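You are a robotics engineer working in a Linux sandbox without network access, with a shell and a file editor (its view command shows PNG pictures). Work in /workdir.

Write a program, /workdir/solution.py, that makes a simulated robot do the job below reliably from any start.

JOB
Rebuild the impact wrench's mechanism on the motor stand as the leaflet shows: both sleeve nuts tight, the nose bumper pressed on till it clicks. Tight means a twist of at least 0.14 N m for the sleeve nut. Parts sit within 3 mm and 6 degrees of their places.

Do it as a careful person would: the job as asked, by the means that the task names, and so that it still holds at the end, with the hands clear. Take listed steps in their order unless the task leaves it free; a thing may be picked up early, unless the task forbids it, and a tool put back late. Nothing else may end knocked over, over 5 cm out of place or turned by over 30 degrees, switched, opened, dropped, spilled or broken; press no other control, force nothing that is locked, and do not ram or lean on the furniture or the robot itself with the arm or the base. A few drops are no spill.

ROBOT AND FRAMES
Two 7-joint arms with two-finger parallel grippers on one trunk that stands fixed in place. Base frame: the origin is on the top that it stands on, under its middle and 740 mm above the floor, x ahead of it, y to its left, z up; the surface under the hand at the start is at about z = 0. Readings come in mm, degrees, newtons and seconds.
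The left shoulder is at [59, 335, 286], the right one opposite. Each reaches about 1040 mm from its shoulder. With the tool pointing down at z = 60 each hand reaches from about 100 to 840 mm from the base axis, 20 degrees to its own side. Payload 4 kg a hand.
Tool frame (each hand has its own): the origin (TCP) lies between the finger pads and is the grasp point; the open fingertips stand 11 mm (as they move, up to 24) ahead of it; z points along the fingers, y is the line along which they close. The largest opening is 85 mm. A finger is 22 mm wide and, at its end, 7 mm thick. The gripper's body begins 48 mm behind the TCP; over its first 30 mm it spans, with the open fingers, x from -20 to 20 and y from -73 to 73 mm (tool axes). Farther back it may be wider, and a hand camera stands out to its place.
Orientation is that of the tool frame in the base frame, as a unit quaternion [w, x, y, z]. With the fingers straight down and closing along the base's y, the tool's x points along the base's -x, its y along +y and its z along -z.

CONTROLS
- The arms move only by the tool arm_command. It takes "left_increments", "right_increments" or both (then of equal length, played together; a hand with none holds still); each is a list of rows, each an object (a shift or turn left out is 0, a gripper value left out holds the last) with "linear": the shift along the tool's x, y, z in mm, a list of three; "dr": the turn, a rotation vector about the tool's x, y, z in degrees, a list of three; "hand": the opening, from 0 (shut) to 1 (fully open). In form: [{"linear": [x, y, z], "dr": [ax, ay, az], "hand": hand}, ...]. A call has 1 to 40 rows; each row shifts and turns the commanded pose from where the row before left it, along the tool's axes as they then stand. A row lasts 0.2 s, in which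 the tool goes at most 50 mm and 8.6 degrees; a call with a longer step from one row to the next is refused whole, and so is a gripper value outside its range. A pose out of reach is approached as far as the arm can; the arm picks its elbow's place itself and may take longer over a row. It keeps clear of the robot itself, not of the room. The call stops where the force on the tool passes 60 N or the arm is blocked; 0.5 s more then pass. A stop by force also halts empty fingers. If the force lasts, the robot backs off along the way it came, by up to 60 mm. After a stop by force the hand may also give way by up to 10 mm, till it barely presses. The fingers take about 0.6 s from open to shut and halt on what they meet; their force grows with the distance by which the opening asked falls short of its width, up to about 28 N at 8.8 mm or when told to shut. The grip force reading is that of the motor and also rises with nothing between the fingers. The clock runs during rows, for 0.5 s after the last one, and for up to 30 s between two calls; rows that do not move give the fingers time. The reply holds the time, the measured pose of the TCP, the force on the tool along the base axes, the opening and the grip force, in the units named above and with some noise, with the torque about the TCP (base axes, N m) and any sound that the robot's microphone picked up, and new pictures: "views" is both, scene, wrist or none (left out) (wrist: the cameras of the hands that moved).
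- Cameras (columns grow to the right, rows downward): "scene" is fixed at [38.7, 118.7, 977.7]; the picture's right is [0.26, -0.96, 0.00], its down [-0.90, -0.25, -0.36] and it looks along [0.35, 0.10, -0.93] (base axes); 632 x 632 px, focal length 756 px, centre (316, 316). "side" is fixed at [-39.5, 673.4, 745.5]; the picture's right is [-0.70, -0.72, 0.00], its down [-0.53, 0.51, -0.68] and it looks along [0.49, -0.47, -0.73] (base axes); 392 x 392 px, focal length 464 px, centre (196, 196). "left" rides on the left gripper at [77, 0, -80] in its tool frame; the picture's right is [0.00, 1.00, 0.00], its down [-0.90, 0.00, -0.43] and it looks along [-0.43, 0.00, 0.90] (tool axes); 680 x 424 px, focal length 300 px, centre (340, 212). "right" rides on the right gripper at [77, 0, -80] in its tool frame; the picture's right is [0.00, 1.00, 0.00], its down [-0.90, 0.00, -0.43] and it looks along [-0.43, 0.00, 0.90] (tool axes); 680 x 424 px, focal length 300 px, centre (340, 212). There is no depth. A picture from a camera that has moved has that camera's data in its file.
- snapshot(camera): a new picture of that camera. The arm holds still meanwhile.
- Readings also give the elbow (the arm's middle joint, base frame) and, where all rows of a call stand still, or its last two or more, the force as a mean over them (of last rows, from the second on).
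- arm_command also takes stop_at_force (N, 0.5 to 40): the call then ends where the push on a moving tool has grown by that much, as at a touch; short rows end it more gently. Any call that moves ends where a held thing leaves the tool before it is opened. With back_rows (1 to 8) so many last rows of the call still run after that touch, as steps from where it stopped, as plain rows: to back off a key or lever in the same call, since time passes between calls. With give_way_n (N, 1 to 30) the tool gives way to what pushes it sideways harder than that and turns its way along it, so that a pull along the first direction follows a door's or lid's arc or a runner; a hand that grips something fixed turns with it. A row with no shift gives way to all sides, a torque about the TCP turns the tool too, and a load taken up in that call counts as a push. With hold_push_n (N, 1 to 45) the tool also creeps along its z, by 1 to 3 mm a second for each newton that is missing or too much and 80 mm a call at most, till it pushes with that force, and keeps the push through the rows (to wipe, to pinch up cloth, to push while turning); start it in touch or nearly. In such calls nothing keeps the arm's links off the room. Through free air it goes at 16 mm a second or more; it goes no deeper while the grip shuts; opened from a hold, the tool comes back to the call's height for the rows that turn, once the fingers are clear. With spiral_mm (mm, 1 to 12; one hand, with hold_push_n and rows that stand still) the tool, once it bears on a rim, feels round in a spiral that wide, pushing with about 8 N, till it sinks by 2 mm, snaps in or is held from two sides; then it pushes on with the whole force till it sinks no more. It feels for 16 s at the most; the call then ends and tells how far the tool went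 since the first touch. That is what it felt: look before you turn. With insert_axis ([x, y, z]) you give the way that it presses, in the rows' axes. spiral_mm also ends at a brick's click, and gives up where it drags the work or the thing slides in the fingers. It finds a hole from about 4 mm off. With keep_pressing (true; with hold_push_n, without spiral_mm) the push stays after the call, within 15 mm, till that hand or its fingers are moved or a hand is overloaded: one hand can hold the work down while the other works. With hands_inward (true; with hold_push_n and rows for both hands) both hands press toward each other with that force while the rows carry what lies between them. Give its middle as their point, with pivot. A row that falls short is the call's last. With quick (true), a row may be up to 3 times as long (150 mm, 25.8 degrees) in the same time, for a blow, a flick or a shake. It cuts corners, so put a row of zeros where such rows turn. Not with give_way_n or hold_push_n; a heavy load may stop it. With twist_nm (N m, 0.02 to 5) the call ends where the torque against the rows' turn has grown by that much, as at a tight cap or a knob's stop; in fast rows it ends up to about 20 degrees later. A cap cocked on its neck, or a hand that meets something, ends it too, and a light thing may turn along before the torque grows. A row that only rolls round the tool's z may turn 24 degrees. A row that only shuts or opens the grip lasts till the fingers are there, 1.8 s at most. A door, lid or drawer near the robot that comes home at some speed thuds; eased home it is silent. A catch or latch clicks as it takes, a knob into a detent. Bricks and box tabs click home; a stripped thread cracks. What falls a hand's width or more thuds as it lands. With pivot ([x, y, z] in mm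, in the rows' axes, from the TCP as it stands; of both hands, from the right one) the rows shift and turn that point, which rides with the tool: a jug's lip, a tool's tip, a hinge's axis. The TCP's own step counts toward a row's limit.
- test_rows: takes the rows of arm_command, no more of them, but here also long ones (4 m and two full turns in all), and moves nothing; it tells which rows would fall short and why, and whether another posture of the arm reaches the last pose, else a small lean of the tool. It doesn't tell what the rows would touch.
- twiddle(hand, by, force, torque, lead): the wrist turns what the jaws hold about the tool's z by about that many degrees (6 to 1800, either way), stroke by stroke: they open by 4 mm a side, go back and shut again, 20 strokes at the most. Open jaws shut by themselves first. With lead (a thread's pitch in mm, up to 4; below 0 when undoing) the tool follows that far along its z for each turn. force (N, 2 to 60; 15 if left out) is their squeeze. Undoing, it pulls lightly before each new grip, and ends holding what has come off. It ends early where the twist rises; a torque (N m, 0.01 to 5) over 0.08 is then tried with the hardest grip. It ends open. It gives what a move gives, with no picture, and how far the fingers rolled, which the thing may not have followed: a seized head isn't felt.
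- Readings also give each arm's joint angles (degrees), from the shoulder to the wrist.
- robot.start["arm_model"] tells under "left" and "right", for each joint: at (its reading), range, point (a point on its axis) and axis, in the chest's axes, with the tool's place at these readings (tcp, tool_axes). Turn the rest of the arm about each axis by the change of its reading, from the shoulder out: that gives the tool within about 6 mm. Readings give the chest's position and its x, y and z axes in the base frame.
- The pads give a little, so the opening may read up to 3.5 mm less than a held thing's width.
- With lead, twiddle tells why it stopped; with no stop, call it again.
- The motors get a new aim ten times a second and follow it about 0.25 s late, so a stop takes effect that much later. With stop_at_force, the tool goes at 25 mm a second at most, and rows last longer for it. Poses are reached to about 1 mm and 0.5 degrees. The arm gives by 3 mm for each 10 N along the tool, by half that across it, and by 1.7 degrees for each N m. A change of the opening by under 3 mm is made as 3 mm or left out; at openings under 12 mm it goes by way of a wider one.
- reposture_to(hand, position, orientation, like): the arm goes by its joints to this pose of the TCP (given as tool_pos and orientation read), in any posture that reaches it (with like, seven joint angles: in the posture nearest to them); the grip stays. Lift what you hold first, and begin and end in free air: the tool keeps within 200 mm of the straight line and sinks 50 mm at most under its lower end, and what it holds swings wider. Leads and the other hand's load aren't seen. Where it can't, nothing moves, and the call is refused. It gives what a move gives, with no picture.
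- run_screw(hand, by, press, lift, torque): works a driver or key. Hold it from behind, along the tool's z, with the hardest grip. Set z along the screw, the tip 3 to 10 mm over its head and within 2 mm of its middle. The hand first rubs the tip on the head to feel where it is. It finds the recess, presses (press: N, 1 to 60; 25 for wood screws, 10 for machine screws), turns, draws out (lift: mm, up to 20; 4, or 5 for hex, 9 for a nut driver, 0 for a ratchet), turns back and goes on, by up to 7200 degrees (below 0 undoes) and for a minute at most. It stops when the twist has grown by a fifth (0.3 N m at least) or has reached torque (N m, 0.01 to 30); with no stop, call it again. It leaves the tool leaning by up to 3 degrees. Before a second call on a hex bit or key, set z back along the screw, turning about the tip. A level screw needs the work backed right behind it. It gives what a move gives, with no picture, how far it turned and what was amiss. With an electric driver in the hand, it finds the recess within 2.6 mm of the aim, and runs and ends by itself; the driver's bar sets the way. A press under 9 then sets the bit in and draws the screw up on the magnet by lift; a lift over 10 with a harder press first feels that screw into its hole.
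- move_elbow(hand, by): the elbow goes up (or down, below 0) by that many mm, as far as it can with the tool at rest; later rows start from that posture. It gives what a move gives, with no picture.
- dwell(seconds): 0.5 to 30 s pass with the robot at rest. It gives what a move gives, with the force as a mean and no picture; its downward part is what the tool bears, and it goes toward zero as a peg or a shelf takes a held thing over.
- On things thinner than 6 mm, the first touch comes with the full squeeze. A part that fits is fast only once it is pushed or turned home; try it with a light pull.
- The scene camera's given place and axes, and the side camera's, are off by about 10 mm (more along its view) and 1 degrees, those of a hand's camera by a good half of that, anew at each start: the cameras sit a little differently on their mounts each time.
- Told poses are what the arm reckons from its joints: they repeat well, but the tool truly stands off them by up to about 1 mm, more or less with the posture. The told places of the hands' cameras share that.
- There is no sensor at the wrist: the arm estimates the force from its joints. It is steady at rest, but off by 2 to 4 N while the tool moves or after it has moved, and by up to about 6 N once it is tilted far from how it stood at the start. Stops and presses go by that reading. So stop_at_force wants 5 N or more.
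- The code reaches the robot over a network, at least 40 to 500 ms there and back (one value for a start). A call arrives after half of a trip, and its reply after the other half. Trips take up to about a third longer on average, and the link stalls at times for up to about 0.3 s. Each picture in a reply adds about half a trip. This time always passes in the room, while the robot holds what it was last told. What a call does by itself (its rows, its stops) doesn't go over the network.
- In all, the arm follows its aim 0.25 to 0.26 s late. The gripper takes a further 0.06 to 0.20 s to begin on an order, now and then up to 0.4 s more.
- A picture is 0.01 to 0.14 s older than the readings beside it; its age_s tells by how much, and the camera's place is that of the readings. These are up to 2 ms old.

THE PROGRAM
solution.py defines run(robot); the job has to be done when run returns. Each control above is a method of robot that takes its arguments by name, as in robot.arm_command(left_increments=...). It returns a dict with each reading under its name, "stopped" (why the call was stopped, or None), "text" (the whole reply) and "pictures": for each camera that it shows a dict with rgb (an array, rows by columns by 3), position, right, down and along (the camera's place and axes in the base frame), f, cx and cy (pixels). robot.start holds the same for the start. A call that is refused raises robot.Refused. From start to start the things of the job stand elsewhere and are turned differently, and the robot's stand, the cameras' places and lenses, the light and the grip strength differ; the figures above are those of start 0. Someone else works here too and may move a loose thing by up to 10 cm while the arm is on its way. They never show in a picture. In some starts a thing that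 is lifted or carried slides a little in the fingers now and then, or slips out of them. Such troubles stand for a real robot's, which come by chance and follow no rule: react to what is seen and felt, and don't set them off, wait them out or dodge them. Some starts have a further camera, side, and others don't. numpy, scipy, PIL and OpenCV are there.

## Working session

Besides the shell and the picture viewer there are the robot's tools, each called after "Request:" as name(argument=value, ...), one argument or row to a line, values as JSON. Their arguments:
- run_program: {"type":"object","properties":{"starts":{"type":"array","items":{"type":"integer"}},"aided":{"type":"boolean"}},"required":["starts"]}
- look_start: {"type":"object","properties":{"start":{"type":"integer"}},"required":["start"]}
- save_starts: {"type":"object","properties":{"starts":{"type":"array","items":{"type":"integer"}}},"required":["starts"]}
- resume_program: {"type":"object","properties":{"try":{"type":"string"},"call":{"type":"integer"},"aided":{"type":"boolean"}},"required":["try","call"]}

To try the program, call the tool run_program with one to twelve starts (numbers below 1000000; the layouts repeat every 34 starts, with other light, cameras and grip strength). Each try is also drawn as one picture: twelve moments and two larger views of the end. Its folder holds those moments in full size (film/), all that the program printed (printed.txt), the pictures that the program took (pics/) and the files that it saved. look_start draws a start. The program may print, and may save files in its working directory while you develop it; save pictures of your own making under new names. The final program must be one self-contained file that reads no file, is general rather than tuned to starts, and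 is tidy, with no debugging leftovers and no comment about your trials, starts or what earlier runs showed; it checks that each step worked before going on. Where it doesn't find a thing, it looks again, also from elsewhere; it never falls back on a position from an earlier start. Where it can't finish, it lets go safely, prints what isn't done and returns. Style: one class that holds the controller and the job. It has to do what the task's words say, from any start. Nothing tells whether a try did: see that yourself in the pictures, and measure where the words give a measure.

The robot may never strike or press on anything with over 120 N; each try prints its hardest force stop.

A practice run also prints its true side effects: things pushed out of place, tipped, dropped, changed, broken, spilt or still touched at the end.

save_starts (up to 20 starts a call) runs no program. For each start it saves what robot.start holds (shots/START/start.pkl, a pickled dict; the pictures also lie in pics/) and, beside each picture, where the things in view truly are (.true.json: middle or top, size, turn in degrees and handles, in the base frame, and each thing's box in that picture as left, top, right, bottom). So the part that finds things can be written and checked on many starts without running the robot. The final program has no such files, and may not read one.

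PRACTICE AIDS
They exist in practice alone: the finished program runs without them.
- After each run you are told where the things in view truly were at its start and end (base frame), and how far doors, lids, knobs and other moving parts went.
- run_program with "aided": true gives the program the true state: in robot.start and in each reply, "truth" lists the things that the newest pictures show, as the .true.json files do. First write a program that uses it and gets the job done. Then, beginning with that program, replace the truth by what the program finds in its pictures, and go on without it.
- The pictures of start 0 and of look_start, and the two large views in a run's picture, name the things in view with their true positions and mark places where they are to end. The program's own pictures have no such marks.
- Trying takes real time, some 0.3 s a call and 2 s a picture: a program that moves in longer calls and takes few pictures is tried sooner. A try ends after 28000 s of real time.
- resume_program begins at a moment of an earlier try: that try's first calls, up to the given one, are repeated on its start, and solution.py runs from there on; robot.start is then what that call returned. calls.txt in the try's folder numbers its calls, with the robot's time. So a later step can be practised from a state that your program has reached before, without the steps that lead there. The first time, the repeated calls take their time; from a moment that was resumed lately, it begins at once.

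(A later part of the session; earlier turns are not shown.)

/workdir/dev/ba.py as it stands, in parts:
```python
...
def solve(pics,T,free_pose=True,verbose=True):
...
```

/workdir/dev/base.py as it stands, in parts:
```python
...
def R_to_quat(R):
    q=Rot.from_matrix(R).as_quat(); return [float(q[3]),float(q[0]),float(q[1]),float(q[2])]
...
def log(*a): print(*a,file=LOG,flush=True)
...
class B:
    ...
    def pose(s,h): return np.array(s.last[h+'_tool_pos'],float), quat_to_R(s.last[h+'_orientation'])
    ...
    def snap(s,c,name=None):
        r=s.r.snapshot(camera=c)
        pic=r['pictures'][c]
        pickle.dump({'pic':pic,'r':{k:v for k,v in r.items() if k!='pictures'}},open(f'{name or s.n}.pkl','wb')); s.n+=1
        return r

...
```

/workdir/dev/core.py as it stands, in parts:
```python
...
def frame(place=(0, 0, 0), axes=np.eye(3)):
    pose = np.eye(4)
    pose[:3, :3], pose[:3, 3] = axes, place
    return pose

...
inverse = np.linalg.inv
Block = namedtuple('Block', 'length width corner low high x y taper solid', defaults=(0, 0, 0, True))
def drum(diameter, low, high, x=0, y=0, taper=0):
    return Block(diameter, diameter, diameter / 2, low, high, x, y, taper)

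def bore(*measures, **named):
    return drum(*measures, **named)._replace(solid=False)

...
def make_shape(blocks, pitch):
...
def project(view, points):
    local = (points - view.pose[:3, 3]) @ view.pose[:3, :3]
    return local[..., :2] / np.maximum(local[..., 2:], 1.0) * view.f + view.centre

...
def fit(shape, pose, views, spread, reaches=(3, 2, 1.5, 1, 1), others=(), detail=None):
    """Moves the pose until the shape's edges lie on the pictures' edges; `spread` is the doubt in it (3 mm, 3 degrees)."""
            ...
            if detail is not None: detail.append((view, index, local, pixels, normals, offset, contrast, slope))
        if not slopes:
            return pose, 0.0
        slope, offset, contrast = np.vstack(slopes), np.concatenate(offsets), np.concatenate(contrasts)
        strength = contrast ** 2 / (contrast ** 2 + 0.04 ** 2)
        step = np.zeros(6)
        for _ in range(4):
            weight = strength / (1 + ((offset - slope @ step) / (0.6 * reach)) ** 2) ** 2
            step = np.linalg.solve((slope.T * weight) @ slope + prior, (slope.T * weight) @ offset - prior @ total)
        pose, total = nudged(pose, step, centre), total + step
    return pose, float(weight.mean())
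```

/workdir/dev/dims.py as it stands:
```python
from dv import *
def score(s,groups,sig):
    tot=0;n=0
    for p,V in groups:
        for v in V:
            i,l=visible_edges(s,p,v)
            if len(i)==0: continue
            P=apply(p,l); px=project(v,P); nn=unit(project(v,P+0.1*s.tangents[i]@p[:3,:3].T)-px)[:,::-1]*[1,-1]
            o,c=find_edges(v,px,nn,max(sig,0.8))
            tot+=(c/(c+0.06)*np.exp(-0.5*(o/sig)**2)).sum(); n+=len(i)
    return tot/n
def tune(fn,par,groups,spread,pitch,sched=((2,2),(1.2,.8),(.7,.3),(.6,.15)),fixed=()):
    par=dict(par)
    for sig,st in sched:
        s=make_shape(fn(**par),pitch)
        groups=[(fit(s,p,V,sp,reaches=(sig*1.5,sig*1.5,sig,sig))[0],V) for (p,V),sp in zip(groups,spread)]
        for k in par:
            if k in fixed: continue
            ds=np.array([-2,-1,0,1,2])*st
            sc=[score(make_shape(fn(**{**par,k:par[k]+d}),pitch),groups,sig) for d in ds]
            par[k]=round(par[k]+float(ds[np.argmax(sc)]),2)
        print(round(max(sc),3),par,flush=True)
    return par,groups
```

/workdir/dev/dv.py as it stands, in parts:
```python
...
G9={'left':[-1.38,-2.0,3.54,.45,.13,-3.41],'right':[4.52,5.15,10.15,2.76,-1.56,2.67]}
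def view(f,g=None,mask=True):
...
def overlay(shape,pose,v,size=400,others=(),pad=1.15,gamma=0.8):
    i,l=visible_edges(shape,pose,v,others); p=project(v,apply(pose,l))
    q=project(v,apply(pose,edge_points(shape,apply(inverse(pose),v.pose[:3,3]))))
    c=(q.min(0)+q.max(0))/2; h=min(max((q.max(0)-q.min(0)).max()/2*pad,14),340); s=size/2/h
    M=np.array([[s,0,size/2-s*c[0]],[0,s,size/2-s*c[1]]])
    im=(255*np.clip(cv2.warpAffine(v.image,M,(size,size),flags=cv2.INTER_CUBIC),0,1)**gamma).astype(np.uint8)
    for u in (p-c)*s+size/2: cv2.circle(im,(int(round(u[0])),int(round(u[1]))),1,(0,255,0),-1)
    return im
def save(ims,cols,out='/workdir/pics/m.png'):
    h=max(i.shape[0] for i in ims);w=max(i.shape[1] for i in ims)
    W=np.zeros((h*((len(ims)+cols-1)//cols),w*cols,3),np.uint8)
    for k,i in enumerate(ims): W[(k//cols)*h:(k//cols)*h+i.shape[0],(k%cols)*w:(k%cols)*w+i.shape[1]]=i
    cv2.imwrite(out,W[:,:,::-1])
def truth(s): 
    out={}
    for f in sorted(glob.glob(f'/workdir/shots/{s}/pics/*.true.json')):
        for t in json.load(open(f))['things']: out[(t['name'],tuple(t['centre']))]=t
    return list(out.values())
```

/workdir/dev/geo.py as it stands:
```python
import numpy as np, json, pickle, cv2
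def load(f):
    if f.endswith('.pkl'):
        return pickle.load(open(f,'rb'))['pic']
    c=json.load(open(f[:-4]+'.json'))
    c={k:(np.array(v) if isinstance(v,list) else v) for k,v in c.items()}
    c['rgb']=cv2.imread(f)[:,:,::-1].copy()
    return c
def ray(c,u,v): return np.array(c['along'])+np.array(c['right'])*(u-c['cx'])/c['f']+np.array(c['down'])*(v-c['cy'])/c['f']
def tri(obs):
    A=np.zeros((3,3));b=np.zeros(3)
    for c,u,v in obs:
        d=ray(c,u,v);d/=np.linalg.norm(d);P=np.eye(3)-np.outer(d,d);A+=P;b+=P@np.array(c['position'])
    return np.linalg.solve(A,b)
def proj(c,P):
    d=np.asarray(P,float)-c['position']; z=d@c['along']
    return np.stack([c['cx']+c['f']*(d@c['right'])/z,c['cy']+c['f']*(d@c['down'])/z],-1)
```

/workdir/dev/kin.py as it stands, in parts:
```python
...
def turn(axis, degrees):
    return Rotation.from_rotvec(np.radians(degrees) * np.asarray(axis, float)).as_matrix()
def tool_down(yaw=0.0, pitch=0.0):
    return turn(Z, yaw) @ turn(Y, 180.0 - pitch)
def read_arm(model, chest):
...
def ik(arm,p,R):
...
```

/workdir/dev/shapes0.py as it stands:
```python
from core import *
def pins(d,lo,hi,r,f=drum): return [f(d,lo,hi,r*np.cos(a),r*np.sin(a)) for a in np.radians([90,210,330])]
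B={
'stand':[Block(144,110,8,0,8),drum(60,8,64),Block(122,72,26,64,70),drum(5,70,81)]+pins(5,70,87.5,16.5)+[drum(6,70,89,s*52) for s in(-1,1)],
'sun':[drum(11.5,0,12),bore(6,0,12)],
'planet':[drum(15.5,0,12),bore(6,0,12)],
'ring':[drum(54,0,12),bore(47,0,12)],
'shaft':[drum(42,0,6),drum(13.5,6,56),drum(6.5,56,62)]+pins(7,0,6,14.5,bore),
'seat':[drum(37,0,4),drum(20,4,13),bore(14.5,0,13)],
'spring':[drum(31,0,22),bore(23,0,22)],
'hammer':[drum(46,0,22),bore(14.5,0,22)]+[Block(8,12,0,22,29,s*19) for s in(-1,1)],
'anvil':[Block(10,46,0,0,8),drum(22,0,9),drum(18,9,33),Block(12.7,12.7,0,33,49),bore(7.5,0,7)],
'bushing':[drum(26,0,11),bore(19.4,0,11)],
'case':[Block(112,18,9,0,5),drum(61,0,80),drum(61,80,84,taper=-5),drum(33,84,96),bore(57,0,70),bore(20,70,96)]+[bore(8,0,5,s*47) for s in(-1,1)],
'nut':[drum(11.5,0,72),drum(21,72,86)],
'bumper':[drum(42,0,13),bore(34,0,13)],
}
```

View /workdir/pics/m.png

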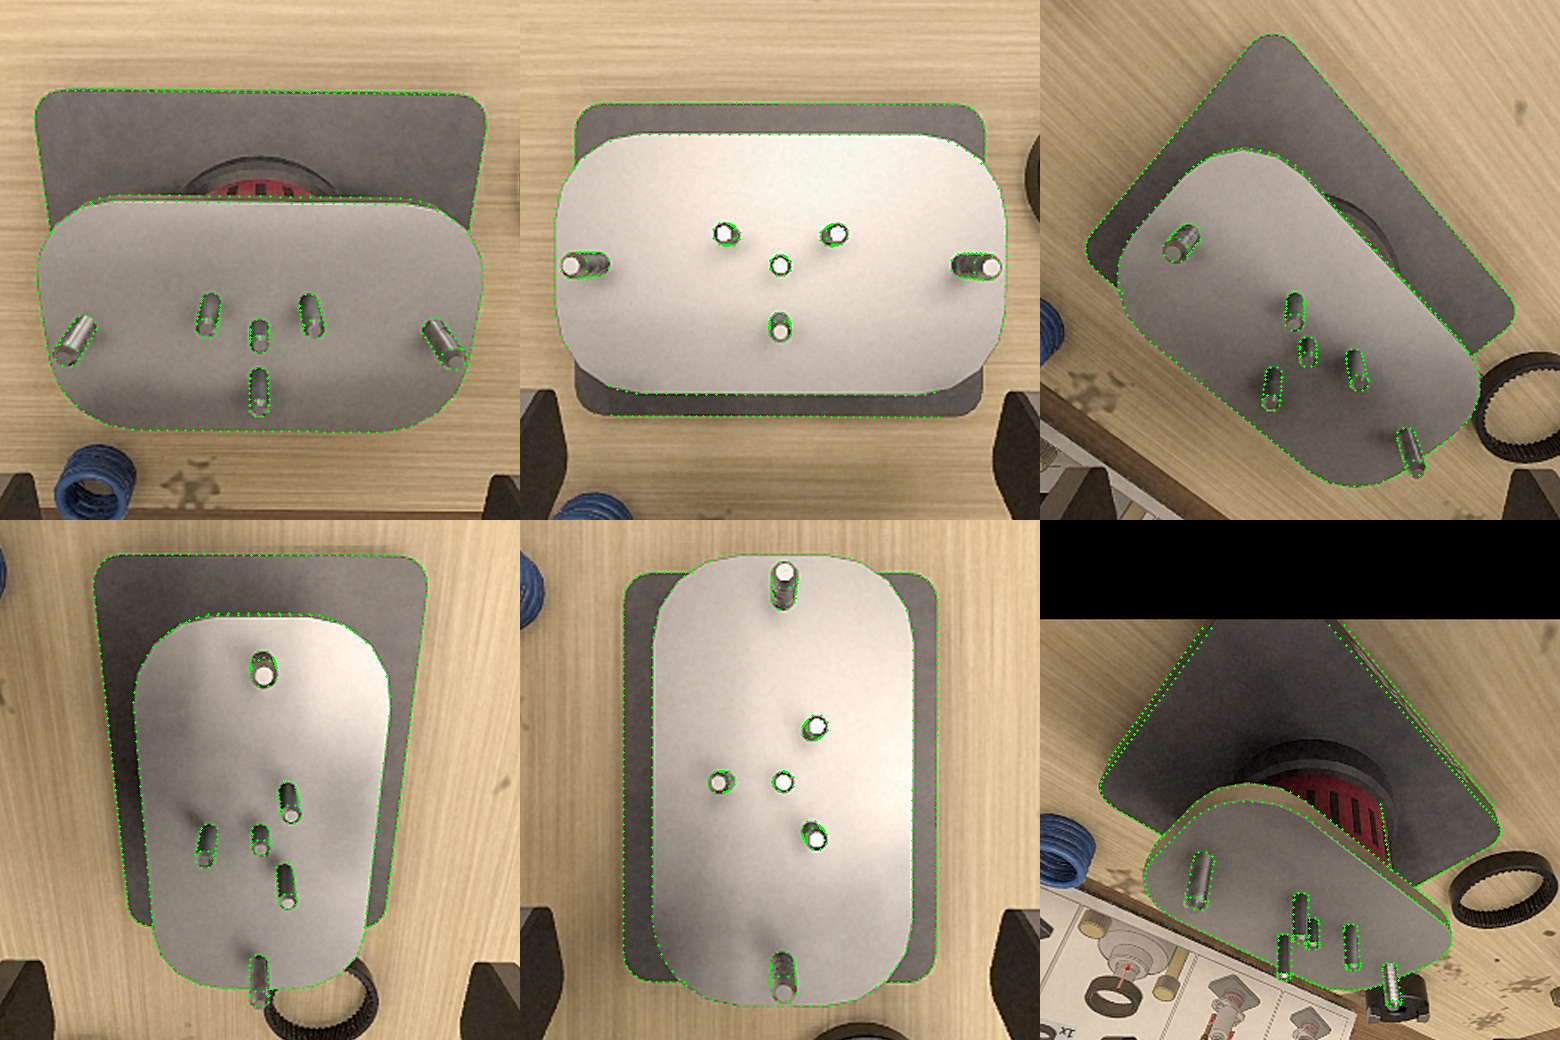

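```bash
cd /workdir/dev && cat > f2.py <<'EOF'
from dims import *
from shapes0 import pins
from kin import tool_down
NAME={'sun':'sun gear','planet':'planet gear','ring':'ring gear','shaft':'cam shaft','seat':'spring seat','spring':'hammer spring','hammer':'impact hammer','anvil':'square drive anvil','bushing':'bronze bushing','case':'hammer case','nut':'sleeve nut','bumper':'nose bumper'}
M={
'sun':(lambda d,b:[drum(d,0,12),bore(b,0,12)],dict(d=11.5,b=6.5)),
'planet':(lambda d,b:[drum(d,0,12),bore(b,0,12)],dict(d=15.5,b=6.5)),
'ring':(lambda d,b:[drum(d,0,12),bore(b,0,12)],dict(d=54,b=46)),
'shaft':(lambda f,d,h,p,b,r:[drum(42,0,f),drum(d,f,h),drum(p,h,62)]+[bore(b,0,f,r*np.cos(a),r*np.sin(a)) for a in np.radians([90,210,330])],dict(f=6,d=13.5,h=56,p=6.5,b=7,r=14.5)),
'seat':(lambda D,f,d,b:[drum(D,0,f),drum(d,f,13),bore(b,0,13)],dict(D=37,f=4,d=20,b=14.5)),
'spring':(lambda d,b,l,h:[drum(d,l,h),bore(b,l,h)],dict(d=31,b=23,l=1,h=21)),
'hammer':(lambda h,b,l,w,r:[drum(46,0,h),bore(b,0,h)]+[Block(l,w,0,h,29,s*r) for s in(-1,1)],dict(h=22,b=14.5,l=8,w=12,r=19)),
'anvil':(lambda w,wh,hh,d,h,q,b:[Block(w,46,0,0,wh),drum(22,0,hh),drum(d,hh,h),Block(q,q,0,h,49),bore(b,0,7)],dict(w=10,wh=8,hh=9,d=18,h=33,q=12.7,b=7.5)),
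'bushing':(lambda d,b:[drum(d,0,11),bore(b,0,11)],dict(d=26,b=19.4)),
'case':(lambda w,e,h0,h1,t,n,i,b,o:[Block(112,w,w/2,0,e),drum(61,0,h0),drum(61,h0,h1,taper=-t),drum(n,h1,96),bore(i,0,70),bore(b,70,96)]+[bore(o,0,e,s*46) for s in(-1,1)],dict(w=19,e=5,h0=80,h1=84,t=5,n=33,i=57,b=20,o=8)),
'nut':(lambda d,h,D:[drum(d,0,h),drum(D,h,86)],dict(d=11.5,h=72,D=21)),
'bumper':(lambda d,b,h:[drum(d,0,h),bore(b,0,h)],dict(d=42,b=34,h=13)),
}
def coarse(s,p,V,rng,spin=(0,)):
    best=(-1,p)
    R=V[0].pose[:3,:3]
    for a in spin:
      for dx,dy in itertools.product(rng,rng):
        q=frame(p[:3,3]+R@[dx,dy,0],p[:3,:3]@turn(Z,a)); q,sc=fit(s,q,V,[3,3,3,3,3,5],reaches=(3,2,1.2))
        if sc>best[0]: best=(sc,q)
    return best[1]
T={}
for t in truth(9): T.setdefault(t['name'],t)
import re
ims=[]
for k in sys.argv[1:]:
    t=T[NAME[k]]; h,o,sg=('left','right',1) if k in 'sun planet ring shaft seat spring hammer'.split() else ('right','left',-1)
    fn,par=M[k]; s=make_shape(fn(**par),1.5 if k!='case' else 3); D='/workdir/runs/007_start9/'
    x,y,_=t['centre']; z0,z1=t['foot_top_z']; H=z1-z0
    yaw=0 if x>200 else sg*90
    if k=='anvil': yaw=t['yaw']
    if k=='spring': yaw=sg*45
    p=frame([x,y,z0],turn(Z,t['yaw'])); Q=tool_down(yaw).T@p[:3,:3]; C=np.array([330,0,290.])
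    V=[view(D+f'{k}_{n}.pkl',G9[h]) for n in('t0','t1')]
    spin=(0,30,60,90) if k=='shaft' else (0,90) if k=='hammer' else (0,)
    G=[(coarse(s,p,V,(-2,0,2),spin),V)]; S=[[3,3,.3,.01,.01,3]]; print(k,t['yaw'],G[0][0][:3,3],np.degrees(np.arctan2(G[0][0][1,0],G[0][0][0,0])))
    Q=tool_down(yaw).T@G[0][0][:3,:3]
    if k not in('ring','seat','bumper'):
        for n,Rh,c,dz in(('p0',tool_down(sg*90),C,H/2),('p1',tool_down(sg*90,-55),C+[0,sg*10,25],0),('p2',tool_down(sg*30),C+[0,sg*10,0],H/2)):
            V=[view(D+f'{k}_{n}.pkl',G9[o])]; R=Rh@Q
            G.append((coarse(s,frame(c-R[:,2]*dz,R),V,(-3,0,3)),V)); S.append([2,2,2,2,2,2])
    par,G=tune(fn,par,G,S,1.5 if k!='case' else 3,sched=((1.2,.6),(.7,.3),(.6,.15)))
    s=make_shape(fn(**par),2 if k!='case' else 3)
    row=[overlay(s,p,v,310) for p,V in G for v in V]; ims+=row+[row[0]*0]*(5-len(row))
save(ims,5)
EOF
time python3 f2.py shaft hammer anvil case nut | cut -c1-200
```

```text
shaft -122.0 [330.23 192.69   8.96] -123.20099903800791
0.622 {'f': 6.0, 'd': 13.5, 'h': 54.8, 'p': 6.5, 'b': 7.6, 'r': 14.5}
0.574 {'f': 6.0, 'd': 13.8, 'h': 54.5, 'p': 6.5, 'b': 7.9, 'r': 14.8}
0.558 {'f': 6.0, 'd': 13.8, 'h': 54.35, 'p': 6.65, 'b': 7.9, 'r': 14.8}
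hammer -42.0 [461.69 141.42  13.18] -42.25165331281619
0.511 {'h': 22.0, 'b': 15.1, 'l': 8.0, 'w': 12.0, 'r': 18.4}
0.436 {'h': 22.0, 'b': 15.1, 'l': 8.0, 'w': 12.0, 'r': 18.4}
0.41 {'h': 22.0, 'b': 15.1, 'l': 8.0, 'w': 12.15, 'r': 18.4}
anvil 24.0 [ 356.01 -366.84   10.67] 25.039548671871525
0.544 {'w': 9.4, 'wh': 8.0, 'hh': 7.8, 'd': 18.0, 'h': 33.0, 'q': 12.7, 'b': 6.9}
0.482 {'w': 9.1, 'wh': 8.0, 'hh': 7.8, 'd': 18.0, 'h': 33.0, 'q': 12.4, 'b': 6.9}
0.461 {'w': 9.1, 'wh': 8.0, 'hh': 7.8, 'd': 18.0, 'h': 33.0, 'q': 12.25, 'b': 7.2}
case -90.0 [ 446.86 -227.42   11.63] -90.01199001222217
0.51 {'w': 19.0, 'e': 5.0, 'h0': 80.0, 'h1': 84.0, 't': 6.2, 'n': 33.0, 'i': 57.0, 'b': 18.8, 'o': 9.2}
0.449 {'w': 19.0, 'e': 5.3, 'h0': 80.0, 'h1': 84.0, 't': 6.8, 'n': 33.3, 'i': 57.0, 'b': 18.8, 'o': 9.5}
0.427 {'w': 19.15, 'e': 5.15, 'h0': 80.0, 'h1': 84.0, 't': 6.8, 'n': 33.3, 'i': 56.85, 'b': 18.8, 'o': 9.35}
nut -90.0 [ 359.32 -177.15   10.09] -91.09688490021593
0.562 {'d': 11.5, 'h': 72.0, 'D': 20.4}
0.519 {'d': 11.8, 'h': 72.0, 'D': 20.7}
0.505 {'d': 11.8, 'h': 72.0, 'D': 20.7}
real	0m16.119s
user	0m16.227s
sys	0m0.060s
```

View /workdir/pics/m.png

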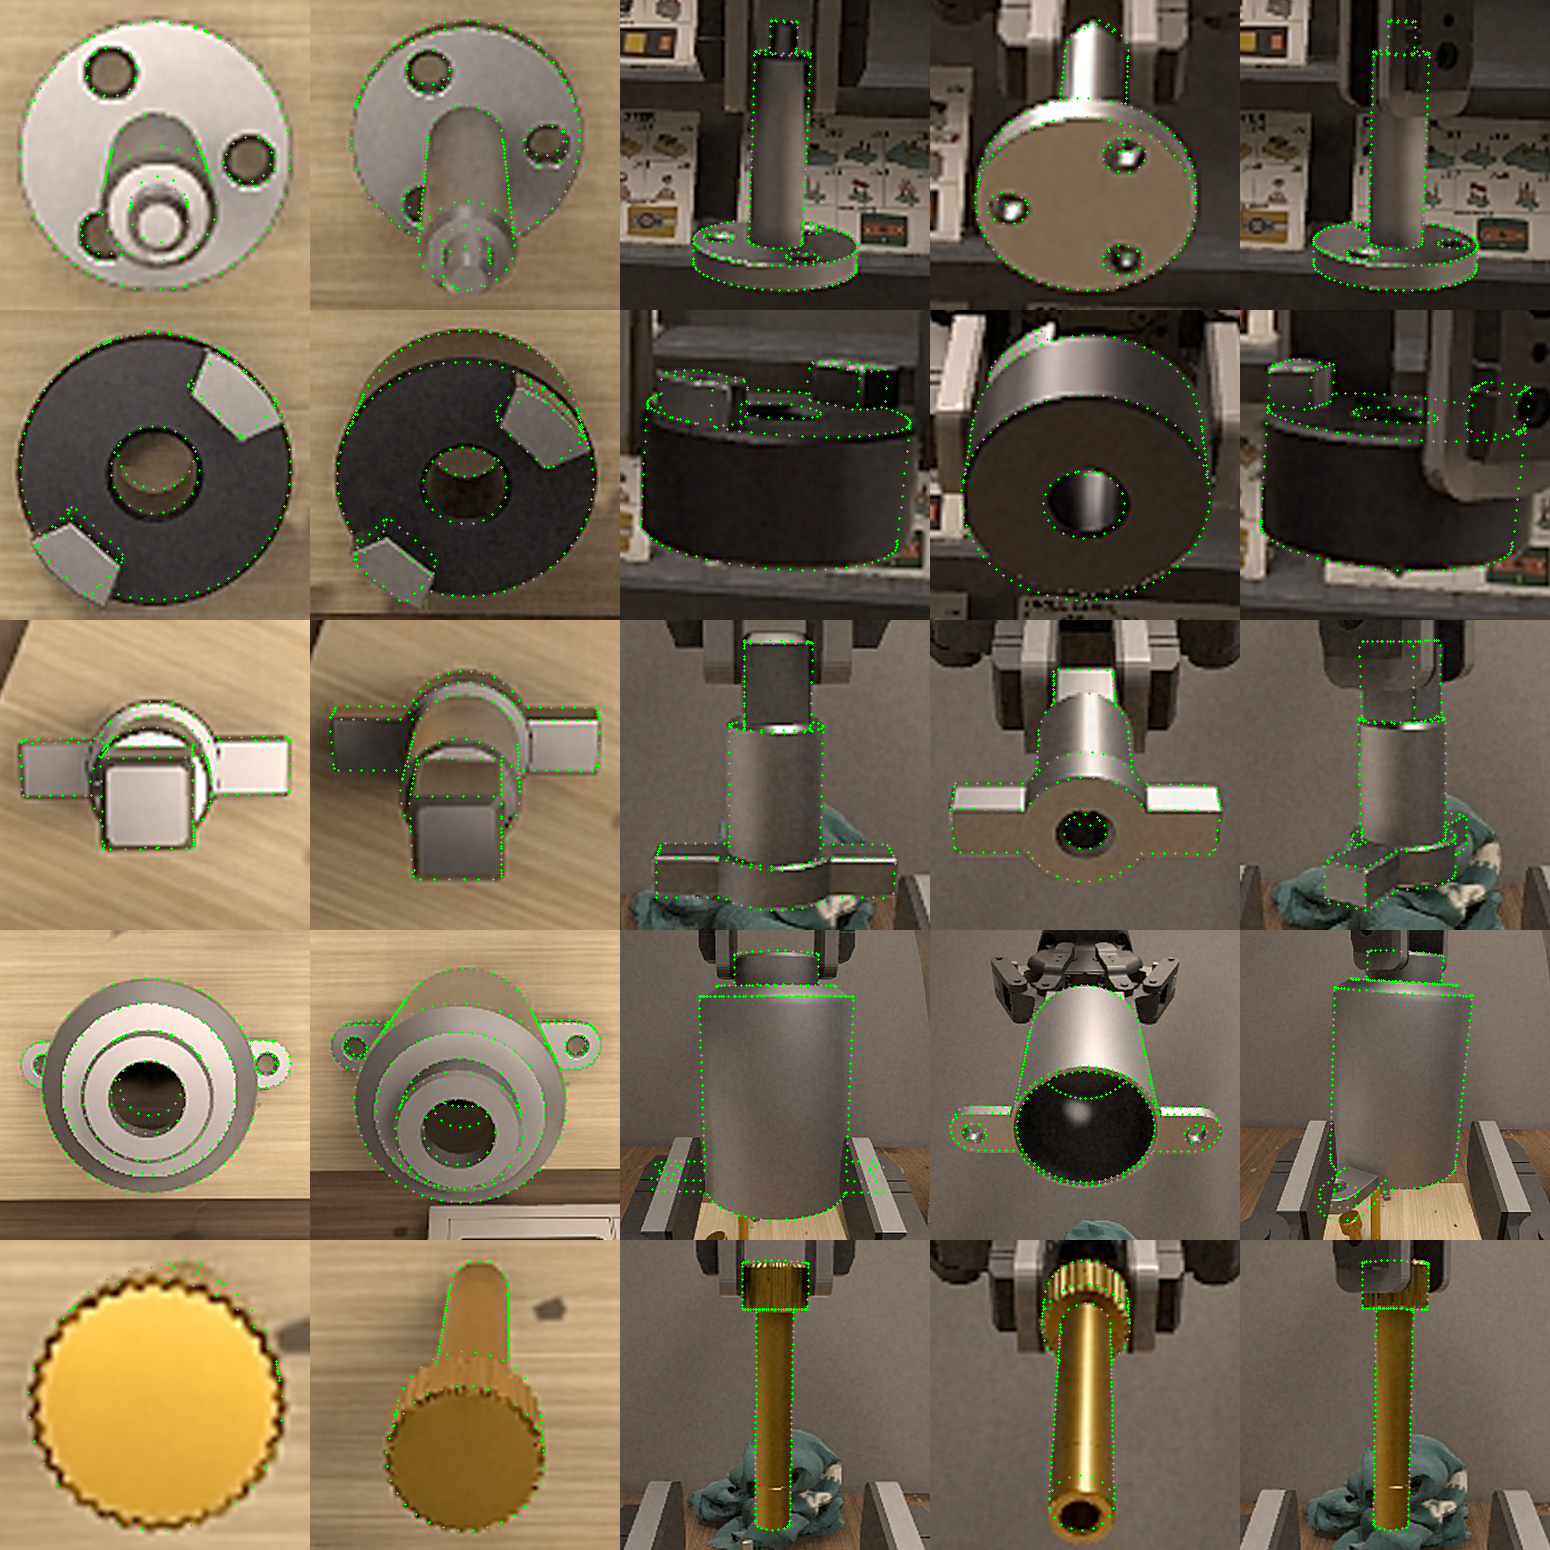

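```bash
cd /workdir/dev && python3 - <<'EOF'
s=open('core.py').read()
s=s.replace("""            step = np.linalg.solve((slope.T * weight) @ slope + prior, (slope.T * weight) @ offset - prior @ total)""","""            weighed = slope.T * weight * min(1, 50 * len(slopes) / len(weight))
            step = np.linalg.solve(weighed @ slope + prior, weighed @ offset - prior @ total)""")
open('core.py','w').write(s)
EOF
sed -i 's/S=\[\[3,3,.3,.01,.01,3\]\]/S=[[3,3,.1,.01,.01,3]]/; s/q,V,\[3,3,3,3,3,5\]/q,V,[3,3,3,3,3,5] if len(V)==1 else [3,3,.1,.01,.01,5]/; s/overlay(s,p,v,310)/overlay(s,p,v,225)/' f2.py; time python3 f2.py sun planet ring seat spring bushing bumper | cut -c1-200
```

```text
sun 112.0 [212.29 127.46  -0.37] 112.13405319712813
0.588 {'d': 10.9, 'b': 6.5}
0.517 {'d': 10.9, 'b': 6.5}
0.489 {'d': 11.05, 'b': 6.5}
planet 112.0 [374.45 243.57  12.  ] 111.9113890333561
0.552 {'d': 14.9, 'b': 6.5}
0.49 {'d': 14.9, 'b': 6.5}
0.464 {'d': 14.9, 'b': 6.35}
ring 96.0 [348.87  83.61  11.64] 98.65163291272971
0.546 {'d': 54.6, 'b': 47.2}
0.531 {'d': 54.9, 'b': 47.8}
0.521 {'d': 55.05, 'b': 47.8}
seat 85.0 [159.97 153.09   0.  ] 85.16150928513584
0.648 {'D': 37.0, 'f': 3.4, 'd': 20.0, 'b': 15.1}
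0.583 {'D': 37.0, 'f': 3.4, 'd': 20.0, 'b': 15.1}
0.558 {'D': 37.0, 'f': 3.7, 'd': 19.7, 'b': 14.95}
spring 36.0 [ 482.44 -104.29   11.64] 35.961326985828755
0.516 {'d': 31.0, 'b': 23.6, 'l': 1.0, 'h': 21.0}
0.455 {'d': 31.0, 'b': 23.3, 'l': 1.0, 'h': 21.0}
0.435 {'d': 31.15, 'b': 23.45, 'l': 1.15, 'h': 21.0}
bushing 66.0 [ 303.9  -389.36   12.  ] 65.98919516303195
0.557 {'d': 26.0, 'b': 20.0}
0.488 {'d': 26.0, 'b': 20.0}
0.461 {'d': 26.0, 'b': 20.0}
bumper 117.0 [ 122.87 -108.85    0.59] 117.07235996264824
0.505 {'d': 42.0, 'b': 35.2, 'h': 12.4}
0.437 {'d': 42.0, 'b': 35.2, 'h': 12.1}
0.42 {'d': 42.0, 'b': 35.5, 'h': 11.95}
real	0m4.303s
user	0m4.428s
sys	0m0.056s
```

View /workdir/pics/m.png

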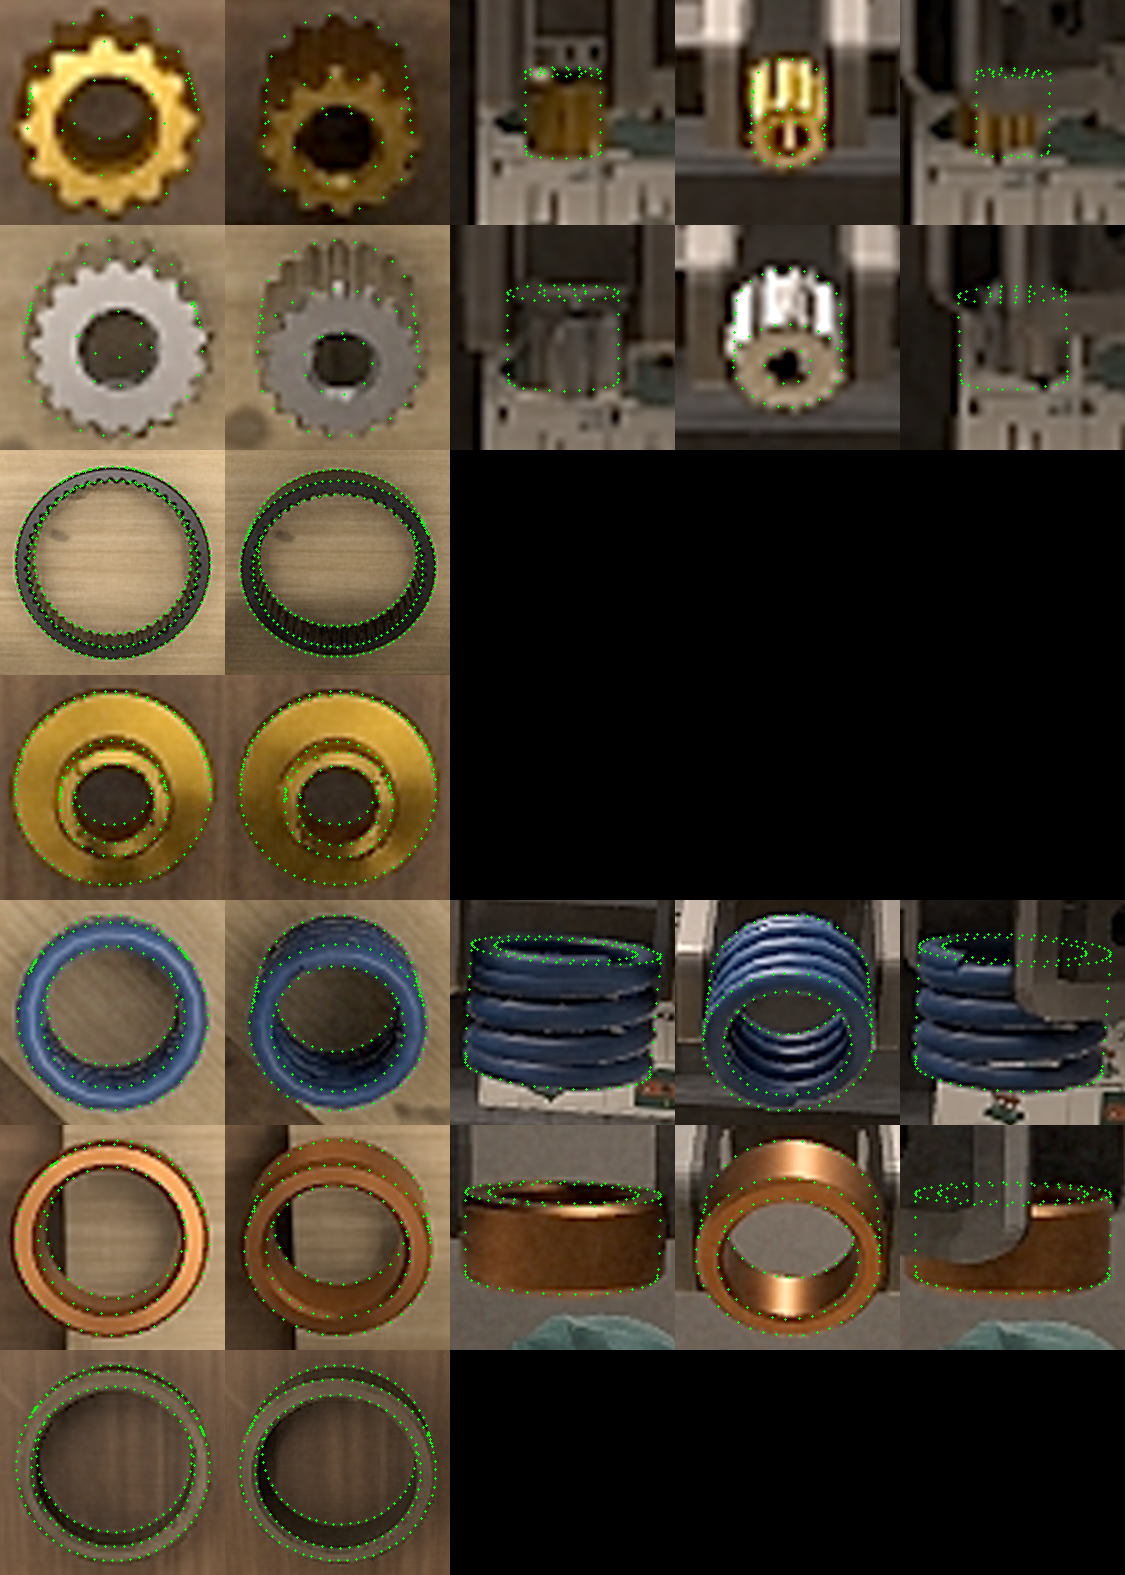

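```bash
cd /workdir/dev && cat > cov.py <<'EOF'
from dv import *
from kin import *
st=pickle.load(open('/workdir/shots/0/start.pkl','rb'))
arms={h:read_arm(st['arm_model'][h],np.array(st['chest position']))[0] for h in('left','right')}
print(arms['left'])
for s in range(0,34,5):
    q=pickle.load(open(f'/workdir/shots/{s}/start.pkl','rb')); c=q['pictures']['left']; o=q['left_orientation']
    T=frame(q['left_tool_pos'],Rotation.from_quat([*o[1:],o[0]]).as_matrix()); M=inverse(T)@frame(c['position'],np.stack([c['right'],c['down'],c['along']],1)); print(s,M[:3,3],M[:3,2]*100,c['f'],c['cx'],q['left_tool_pos'],q['right_tool_pos'])
# TCP x,y,z,yaw,pitch
V=[(450,180,260,10,-8),(430,40,240,-20,-15),(330,-20,240,80,-25),(380,130,240,100,-20),(330,290,240,85,-12),(400,335,250,60,2),(340,335,250,100,15),(300,310,250,140,5),(300,240,250,175,0),(250,110,240,200,-12),(250,60,240,150,-20),(470,300,270,25,-5)]
gx,gy=np.meshgrid(np.arange(80,561,40),np.arange(560,-1,-40)); G=np.stack([gx,gy,gx*0+12],-1).astype(float); n=0;best=0
for h,sg in(('left',1),('right',-1)):
  for x,y,z,yaw,pitch in V:
    R=tool_down(sg*yaw,pitch); p=np.array([x,sg*y,z]); q=ik(arms[h],p,R)
    if sg>0: print((x,y,z,yaw,pitch),q.round())
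    v=SimpleNamespace(pose=frame(p,R)@M,f=300.4,centre=np.array([339.5,211.5])); u=project(v,G)
    ok=(u[...,0]>12)&(u[...,0]<668)&(u[...,1]>12)&((u[...,1]<255)|((abs(u[...,0]-340)<85)&(u[...,1]<410)))
    d=np.linalg.norm(G-v.pose[:3,3],axis=-1); n=n+(ok&(d<470))
print(n)
EOF
python3 cov.py; python3 - <<'EOF'
import re
P=[]
for l in open('/workdir/all.txt'):
    m=re.match(r'\s+([a-z ]+) \[([-\d.]+), ([-\d.]+)',l)
    if m: P.append((float(m[2]),float(m[3])))
import numpy as np
P=np.array(P); H=np.histogram2d(abs(P[:,1]),P[:,0],[np.arange(-20,581,40),np.arange(60,581,40)])[0][::-1].astype(int); print(H)
EOF
```

```text
{'shoulder': array([ 59.9, 330. , 285.7]), 'upper': np.float64(420.80488303894805), 'fore': np.float64(314.31897027488094), 'hand': np.float64(309.5000033021456), 'signs': array([-1.,  1.,  1.,  1.,  1.,  1.,  1.]), 'tool': array([[-1., -0.,  0.],
       [ 0., -1.,  0.],
       [ 0.,  0.,  1.]]), 'range': array([[-175.,  175.],
       [-126.,  126.],
       [-175.,  175.],
       [   2.,  145.],
       [-175.,  175.],
       [-117.,  117.],
       [-175.,  175.]])}
0 [ 77.     0.65 -79.2 ] [-43.04  -0.05  90.27] 300.4 340.0 [357.9, 462.8, 356.3] [375.7, 15.2, 334.2]
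5 [ 76.2    0.08 -79.5 ] [-43.02   0.06  90.28] 300.4 340.0 [344.3, 305.8, 374.4] [374.2, -38.8, 345.4]
10 [ 77.86   0.3  -79.15] [-43.14   0.03  90.21] 300.4 340.0 [454.7, 69.6, 379.7] [428.4, -334.4, 324.2]
15 [ 77.2    0.75 -79.4 ] [-43.     0.07  90.28] 300.4 340.0 [399.1, 526.9, 313.0] [376.4, 13.6, 358.8]
20 [ 77.5   -0.44 -79.3 ] [-43.04  -0.05  90.27] 300.4 340.0 [487.3, 516.0, 321.8] [369.5, 71.1, 374.9]
25 [ 77.14   0.7  -79.25] [-42.93   0.02  90.32] 300.4 340.0 [461.4, 287.2, 291.6] [453.1, -79.6, 330.2]
30 [ 76.    -0.07 -79.2 ] [-43.05   0.07  90.26] 300.4 340.0 [428.6, 450.2, 342.4] [373.3, 46.7, 329.3]
(450, 180, 260, 10, -8) [ 18.  22.   0.  88.  -4.  77. 153.]
(430, 40, 240, -20, -15) [ 35.  36.   0.  71.  -4.  88. 165.]
(330, -20, 240, 80, -25) [ 37.  14.   0. 109. -30.  49.  81.]
(380, 130, 240, 100, -20) [ 18.   7.   0. 116. -23.  50.  77.]
(330, 290, 240, 85, -12) [ -5.   1.   0. 120. -13.  61. 107.]
(400, 335, 250, 60, 2) [  1.   8.   0. 110.   2.  62. 118.]
(340, 335, 250, 100, 15) [ 14.   4.   0. 116.  15.  67.  59.]
(300, 310, 250, 140, 5) [  8.  -2.   0. 120.   3.  66.  31.]
(300, 240, 250, 175, 0) [ 21.  -3.   0. 121.  -0.  62. -16.]
(250, 110, 240, 200, -12) [ 62.   1.   0. 121.  14.  58. -89.]
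(250, 60, 240, 150, -20) [ 66.  -3.   0. 127.  18.  41. -47.]
(470, 300, 270, 25, -5) [  2.  19.   0.  90.  -2.  75. 153.]
[[ 0  0  0  2  2  5  5  5  5  4  4  2  0]
 [ 0  1  3  4  4  6  6  6  6  6  4  3  2]
 [ 1  3  3  4  5  6  7  7  7  7  5  3  2]
 [ 2  3  4  5  6  8  7  7  7  6  5  4  3]
 [ 2  4  4  5  6  8  8  7  7  5  5  3  3]
 [ 4  5  6  6  6  8  8  8  8  6  5  4  3]
 [ 3  5  5  5  6  8  9 11 10  8  6  6  5]
 [ 4  5  5  6  6  9 10 13 10  8  7  7  6]
 [ 4  6  6  6  7  9 11 12  9  8  7  7  6]
 [ 6  6  8  7  7  8 12 11 10  8  7  7  6]
 [ 5  7  8  8  8 12 12 12 11  8  8  8  7]
 [ 4  6  8  9  8 11 12 13 13 10  9  8  6]
 [ 5  6  8  9  9 12 13 13 13 12  9  7  7]
 [ 5  6  8 10 11 12 13 14 13 12 11  8  7]
 [ 6  6  8 10 12 12 14 14 14 10  8  8  8]]
[[ 0  0  0  0  0  0  1  0  0  0  0  0  0]
 [ 0  0  0  0  0  0  4  6  1  0  0  0  0]
 [ 0  0  0  0  1  1  6  2  1  0  0  0  0]
 [ 0  0  1  0  4  3  3  2  1  0  0  0  0]
 [ 0  1  2  4  3  4 10  5  3  3  3  2  1]
 [ 0  0  2  5  8  4  5  9  2  3  2  0  0]
 [ 0  0  4  5  3  3  6 13  2  2  5  1  0]
 [ 0  0  0  0  2  2  5 11  5  6  6  0  0]
 [ 0  1  2  4  4  8  8 14  1  6  2  0  0]
 [ 0  2  1  1  2  4  5 11  4  7  5  0  0]
 [ 1  3  5  6  1  4  4 17  4  2  4  0  0]
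 [ 2  2  4  7  8  7  4  7  9  7  8  0  0]
 [ 0  1  3  6  3  7  6 14  3  7  3  0  0]
 [ 0  1  4  3  1  6  3 30  5  8  7  0  0]
 [ 0  1  2  2  1  1  2  2  2  2  1  0  0]]
```

```bash
cd /workdir && cat > dev/e6.py <<'EOF'
def run(robot):
    b=B(robot)
    arms={h:read_arm(robot.start['arm_model'][h],np.array(robot.start['chest position']))[0] for h in ('left','right')}
    def go(h,p,R):
        q=ik(arms[h],np.array(p,float),R); t=b.last['clock']
        try: b.last=robot.reposture_to(hand=h,position=[float(v) for v in p],orientation=R_to_quat(R),like=[float(v) for v in q])
        except robot.Refused as e: log('REFUSED',e); return
        P,Q=b.pose(h); log('go',h,np.round(p),(P-p).round(1),q.round(),b.last[h+'_joint angles'],round(b.last['clock']-t,1),b.last['stopped'])
    V=[(470,300,270,25,-5),(450,180,260,10,-8),(430,40,250,-20,-15),(330,-20,250,80,-25),(250,60,240,150,-20),(250,110,240,200,-12),(300,240,250,175,0),(300,310,250,140,5),(340,335,250,100,15),(400,335,250,60,2),(380,130,250,100,-20),(330,290,240,85,-12)]
    park={'left':([280,500,380],tool_down(90)),'right':([280,-330,380],tool_down(-90))}
    go('left',*park['left'])
    for h,sg in (('right',-1),('left',1)):
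        for k,(x,y,z,yaw,pitch) in enumerate(V):
            R=tool_down(sg*yaw,pitch); go(h,np.array([x,sg*y,z]),R); c=b.snap(h,f'{h}{k}')['pictures'][h]
            P,Q=b.pose(h); log('   mount',(Q.T@(c['position']-P)).round(2),(Q.T@c['along']).round(4))
        go(h,*park[h])
EOF
cat dev/base.py dev/kin.py dev/e6.py > solution.py
```

```text
(no output)
```

Request:
run_program(
  starts=[0,10],
)

```text
start 0: the program ran to its end; ended at 102 s after 51 calls; force stops 0; side effects: none; picture: runs/009_start0/film.png
truly, at the start (base frame, mm): motor stand middle [369.0, 150.0, 57.0], turned 170.0 degrees; sun gear middle [279.0, 449.0, 18.0], turned 45.0 degrees; planet gear middle [146.0, 383.0, 6.0], turned -17.0 degrees; planet gear middle [295.0, 245.0, 18.0], turned -115.0 degrees; planet gear middle [238.0, 343.0, 18.0], turned 1.0 degrees; ring gear middle [360.0, 290.0, 18.0], turned 136.0 degrees; cam shaft middle [399.0, 377.0, 43.0], turned 25.0 degrees; spring seat middle [264.0, 394.0, 19.0], turned -150.0 degrees; hammer spring middle [466.0, 340.0, 23.0], turned -104.0 degrees; impact hammer middle [533.0, 419.0, 14.0], turned -106.0 degrees; square drive anvil middle [238.0, -116.0, 37.0], turned -170.0 degrees; bronze bushing middle [213.0, -4.0, 13.0], turned -95.0 degrees; hammer case middle [446.0, -26.0, 60.0], turned -90.0 degrees; sleeve nut middle [358.0, 24.0, 55.0], turned -90.0 degrees; sleeve nut middle [358.0, -46.0, 55.0], turned -90.0 degrees; nose bumper middle [305.0, -7.0, 19.0], turned -138.0 degrees
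truly, at the end (base frame, mm): motor stand middle [369.0, 150.0, 57.0], turned 170.0 degrees; sun gear middle [279.0, 449.0, 18.0], turned 45.0 degrees; planet gear middle [146.0, 383.0, 6.0], turned -17.0 degrees; planet gear middle [295.0, 245.0, 18.0], turned -115.0 degrees; planet gear middle [238.0, 343.0, 18.0], turned 1.0 degrees; ring gear middle [360.0, 290.0, 18.0], turned 136.0 degrees; cam shaft middle [399.0, 377.0, 43.0], turned 25.0 degrees; spring seat middle [264.0, 394.0, 19.0], turned -150.0 degrees; hammer spring middle [466.0, 340.0, 23.0], turned -104.0 degrees; impact hammer middle [533.0, 419.0, 14.0], turned -106.0 degrees; square drive anvil middle [238.0, -116.0, 37.0], turned -170.0 degrees; bronze bushing middle [213.0, -4.0, 13.0], turned -95.0 degrees; hammer case middle [446.0, -26.0, 60.0], turned -90.0 degrees; sleeve nut middle [358.0, 24.0, 55.0], turned -90.0 degrees; sleeve nut middle [358.0, -46.0, 55.0], turned -90.0 degrees; nose bumper middle [305.0, -7.0, 19.0], turned -138.0 degrees

start 10: the program ran to its end; ended at 97 s after 51 calls; force stops 0; side effects: none; picture: runs/009_start10/film.png
truly, at the start (base frame, mm): motor stand middle [381.0, -136.0, 57.0], turned -90.0 degrees; sun gear middle [283.0, 64.0, 18.0], turned -150.0 degrees; planet gear middle [177.0, 34.0, 6.0], turned 141.0 degrees; planet gear middle [236.0, 125.0, 18.0], turned -127.0 degrees; planet gear middle [374.0, 272.0, 6.0], turned -51.0 degrees; ring gear middle [358.0, 9.0, 18.0], turned -90.0 degrees; cam shaft middle [358.0, 99.0, 43.0], turned -90.0 degrees; spring seat middle [316.0, 244.0, 7.0], turned 12.0 degrees; hammer spring middle [476.0, -75.0, 23.0], turned 133.0 degrees; impact hammer middle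 [430.0, 72.0, 26.0], turned 121.0 degrees; square drive anvil middle [315.0, -528.0, 10.0], turned -66.0 degrees; bronze bushing middle [151.0, -174.0, 6.0], turned -36.0 degrees; hammer case middle [450.0, -283.0, 60.0], turned 97.0 degrees; sleeve nut middle [358.0, -276.0, 55.0], turned -90.0 degrees; sleeve nut middle [358.0, -346.0, 55.0], turned -90.0 degrees; nose bumper middle [212.0, -314.0, 13.0], turned 157.0 degrees
truly, at the end (base frame, mm): motor stand middle [381.0, -136.0, 57.0], turned -90.0 degrees; sun gear middle [283.0, 64.0, 18.0], turned -150.0 degrees; planet gear middle [177.0, 34.0, 6.0], turned 141.0 degrees; planet gear middle [236.0, 125.0, 18.0], turned -127.0 degrees; planet gear middle [374.0, 272.0, 6.0], turned -51.0 degrees; ring gear middle [358.0, 9.0, 18.0], turned -90.0 degrees; cam shaft middle [358.0, 99.0, 43.0], turned -90.0 degrees; spring seat middle [316.0, 244.0, 7.0], turned 12.0 degrees; hammer spring middle [476.0, -75.0, 23.0], turned 133.0 degrees; impact hammer middle [430.0, 72.0, 26.0], turned 121.0 degrees; square drive anvil middle [315.0, -528.0, 10.0], turned -66.0 degrees; bronze bushing middle [151.0, -174.0, 6.0], turned -36.0 degrees; hammer case middle [450.0, -283.0, 60.0], turned 97.0 degrees; sleeve nut middle [358.0, -276.0, 55.0], turned -90.0 degrees; sleeve nut middle [358.0, -346.0, 55.0], turned -90.0 degrees; nose bumper middle [212.0, -314.0, 13.0], turned 157.0 degrees
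```

```bash
cd /workdir; head -12 runs/009_start10/log.txt; grep -c REFUSED runs/009_start*/log.txt; du -sh runs/009_start0; df -h /workdir | tail -1; ls runs/009_start0 | head -40 | tr '\n' ' '
```

```text
go left [280 500 380] [-0.5 -0.4  0. ] [-38.  -5.   0.  98.   0.  87. 128.] [-37.6, -4.9, 0.3, 97.8, 0.0, 87.3, 128.0] 3.5 None
go right [ 470 -300  270] [-0.4  0.   0. ] [  2.  19.  -0.  90.  -2.  75. 153.] [1.8, 19.1, -0.9, 90.4, -2.0, 74.8, 153.2] 6.2 None
   mount [ 76.93   0.35 -80.33] [-4.303e-01 -1.000e-04  9.027e-01]
go right [ 450 -180  260] [ 0.5  0.2 -0.1] [ 18.  22.  -0.  88.  -4.  77. 153.] [16.7, 22.5, -2.3, 87.7, -2.7, 76.9, 151.8] 1.7 None
   mount [ 77.38   0.13 -79.84] [-0.429   0.0025  0.9032]
go right [430 -40 250] [-0.3  0.1  0. ] [ 35.  35.  -0.  70.  -4.  90. 165.] [34.0, 35.4, -2.9, 69.4, -2.3, 89.7, 163.8] 1.8 None
   mount [ 76.5    0.19 -80.04] [-4.310e-01  8.000e-04  9.023e-01]
go right [330  20 250] [0.3 0.4 0.5] [ 37.  14.  -0. 108. -29.  50.  80.] [36.7, 13.5, -0.4, 108.0, -29.0, 50.2, 80.3] 5.3 None
   mount [ 77.15   0.19 -80.12] [-4.300e-01 -4.000e-04  9.029e-01]
go right [250 -60 240] [0.1 0.2 0.5] [ 66.  -3.  -0. 127.  18.  41. -47.] [58.1, -2.8, -7.1, 126.5, 17.2, 41.2, -46.6] 7.4 None
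   mount [ 77.29  -0.48 -80.01] [-4.301e-01  8.000e-04  9.028e-01]
go right [ 250 -110  240] [-0.1 -0.1 -0.6] [ 62.   1.  -0. 121.  14.  58. -89.] [54.6, 1.0, -6.8, 120.4, 13.9, 57.5, -88.7] 3.1 None
runs/009_start0/log.txt:0
runs/009_start10/log.txt:0
35M	runs/009_start0
/dev/vda        252G  1.9G   80G   3% /
calls.txt film film.png left0.pkl left1.pkl left10.pkl left11.pkl left2.pkl left3.pkl left4.pkl left5.pkl left6.pkl left7.pkl left8.pkl left9.pkl log.txt pics printed.txt right0.pkl right1.pkl right10.pkl right11.pkl right2.pkl right3.pkl right4.pkl right5.pkl right6.pkl right7.pkl right8.pkl right9.pkl solution.py 
```

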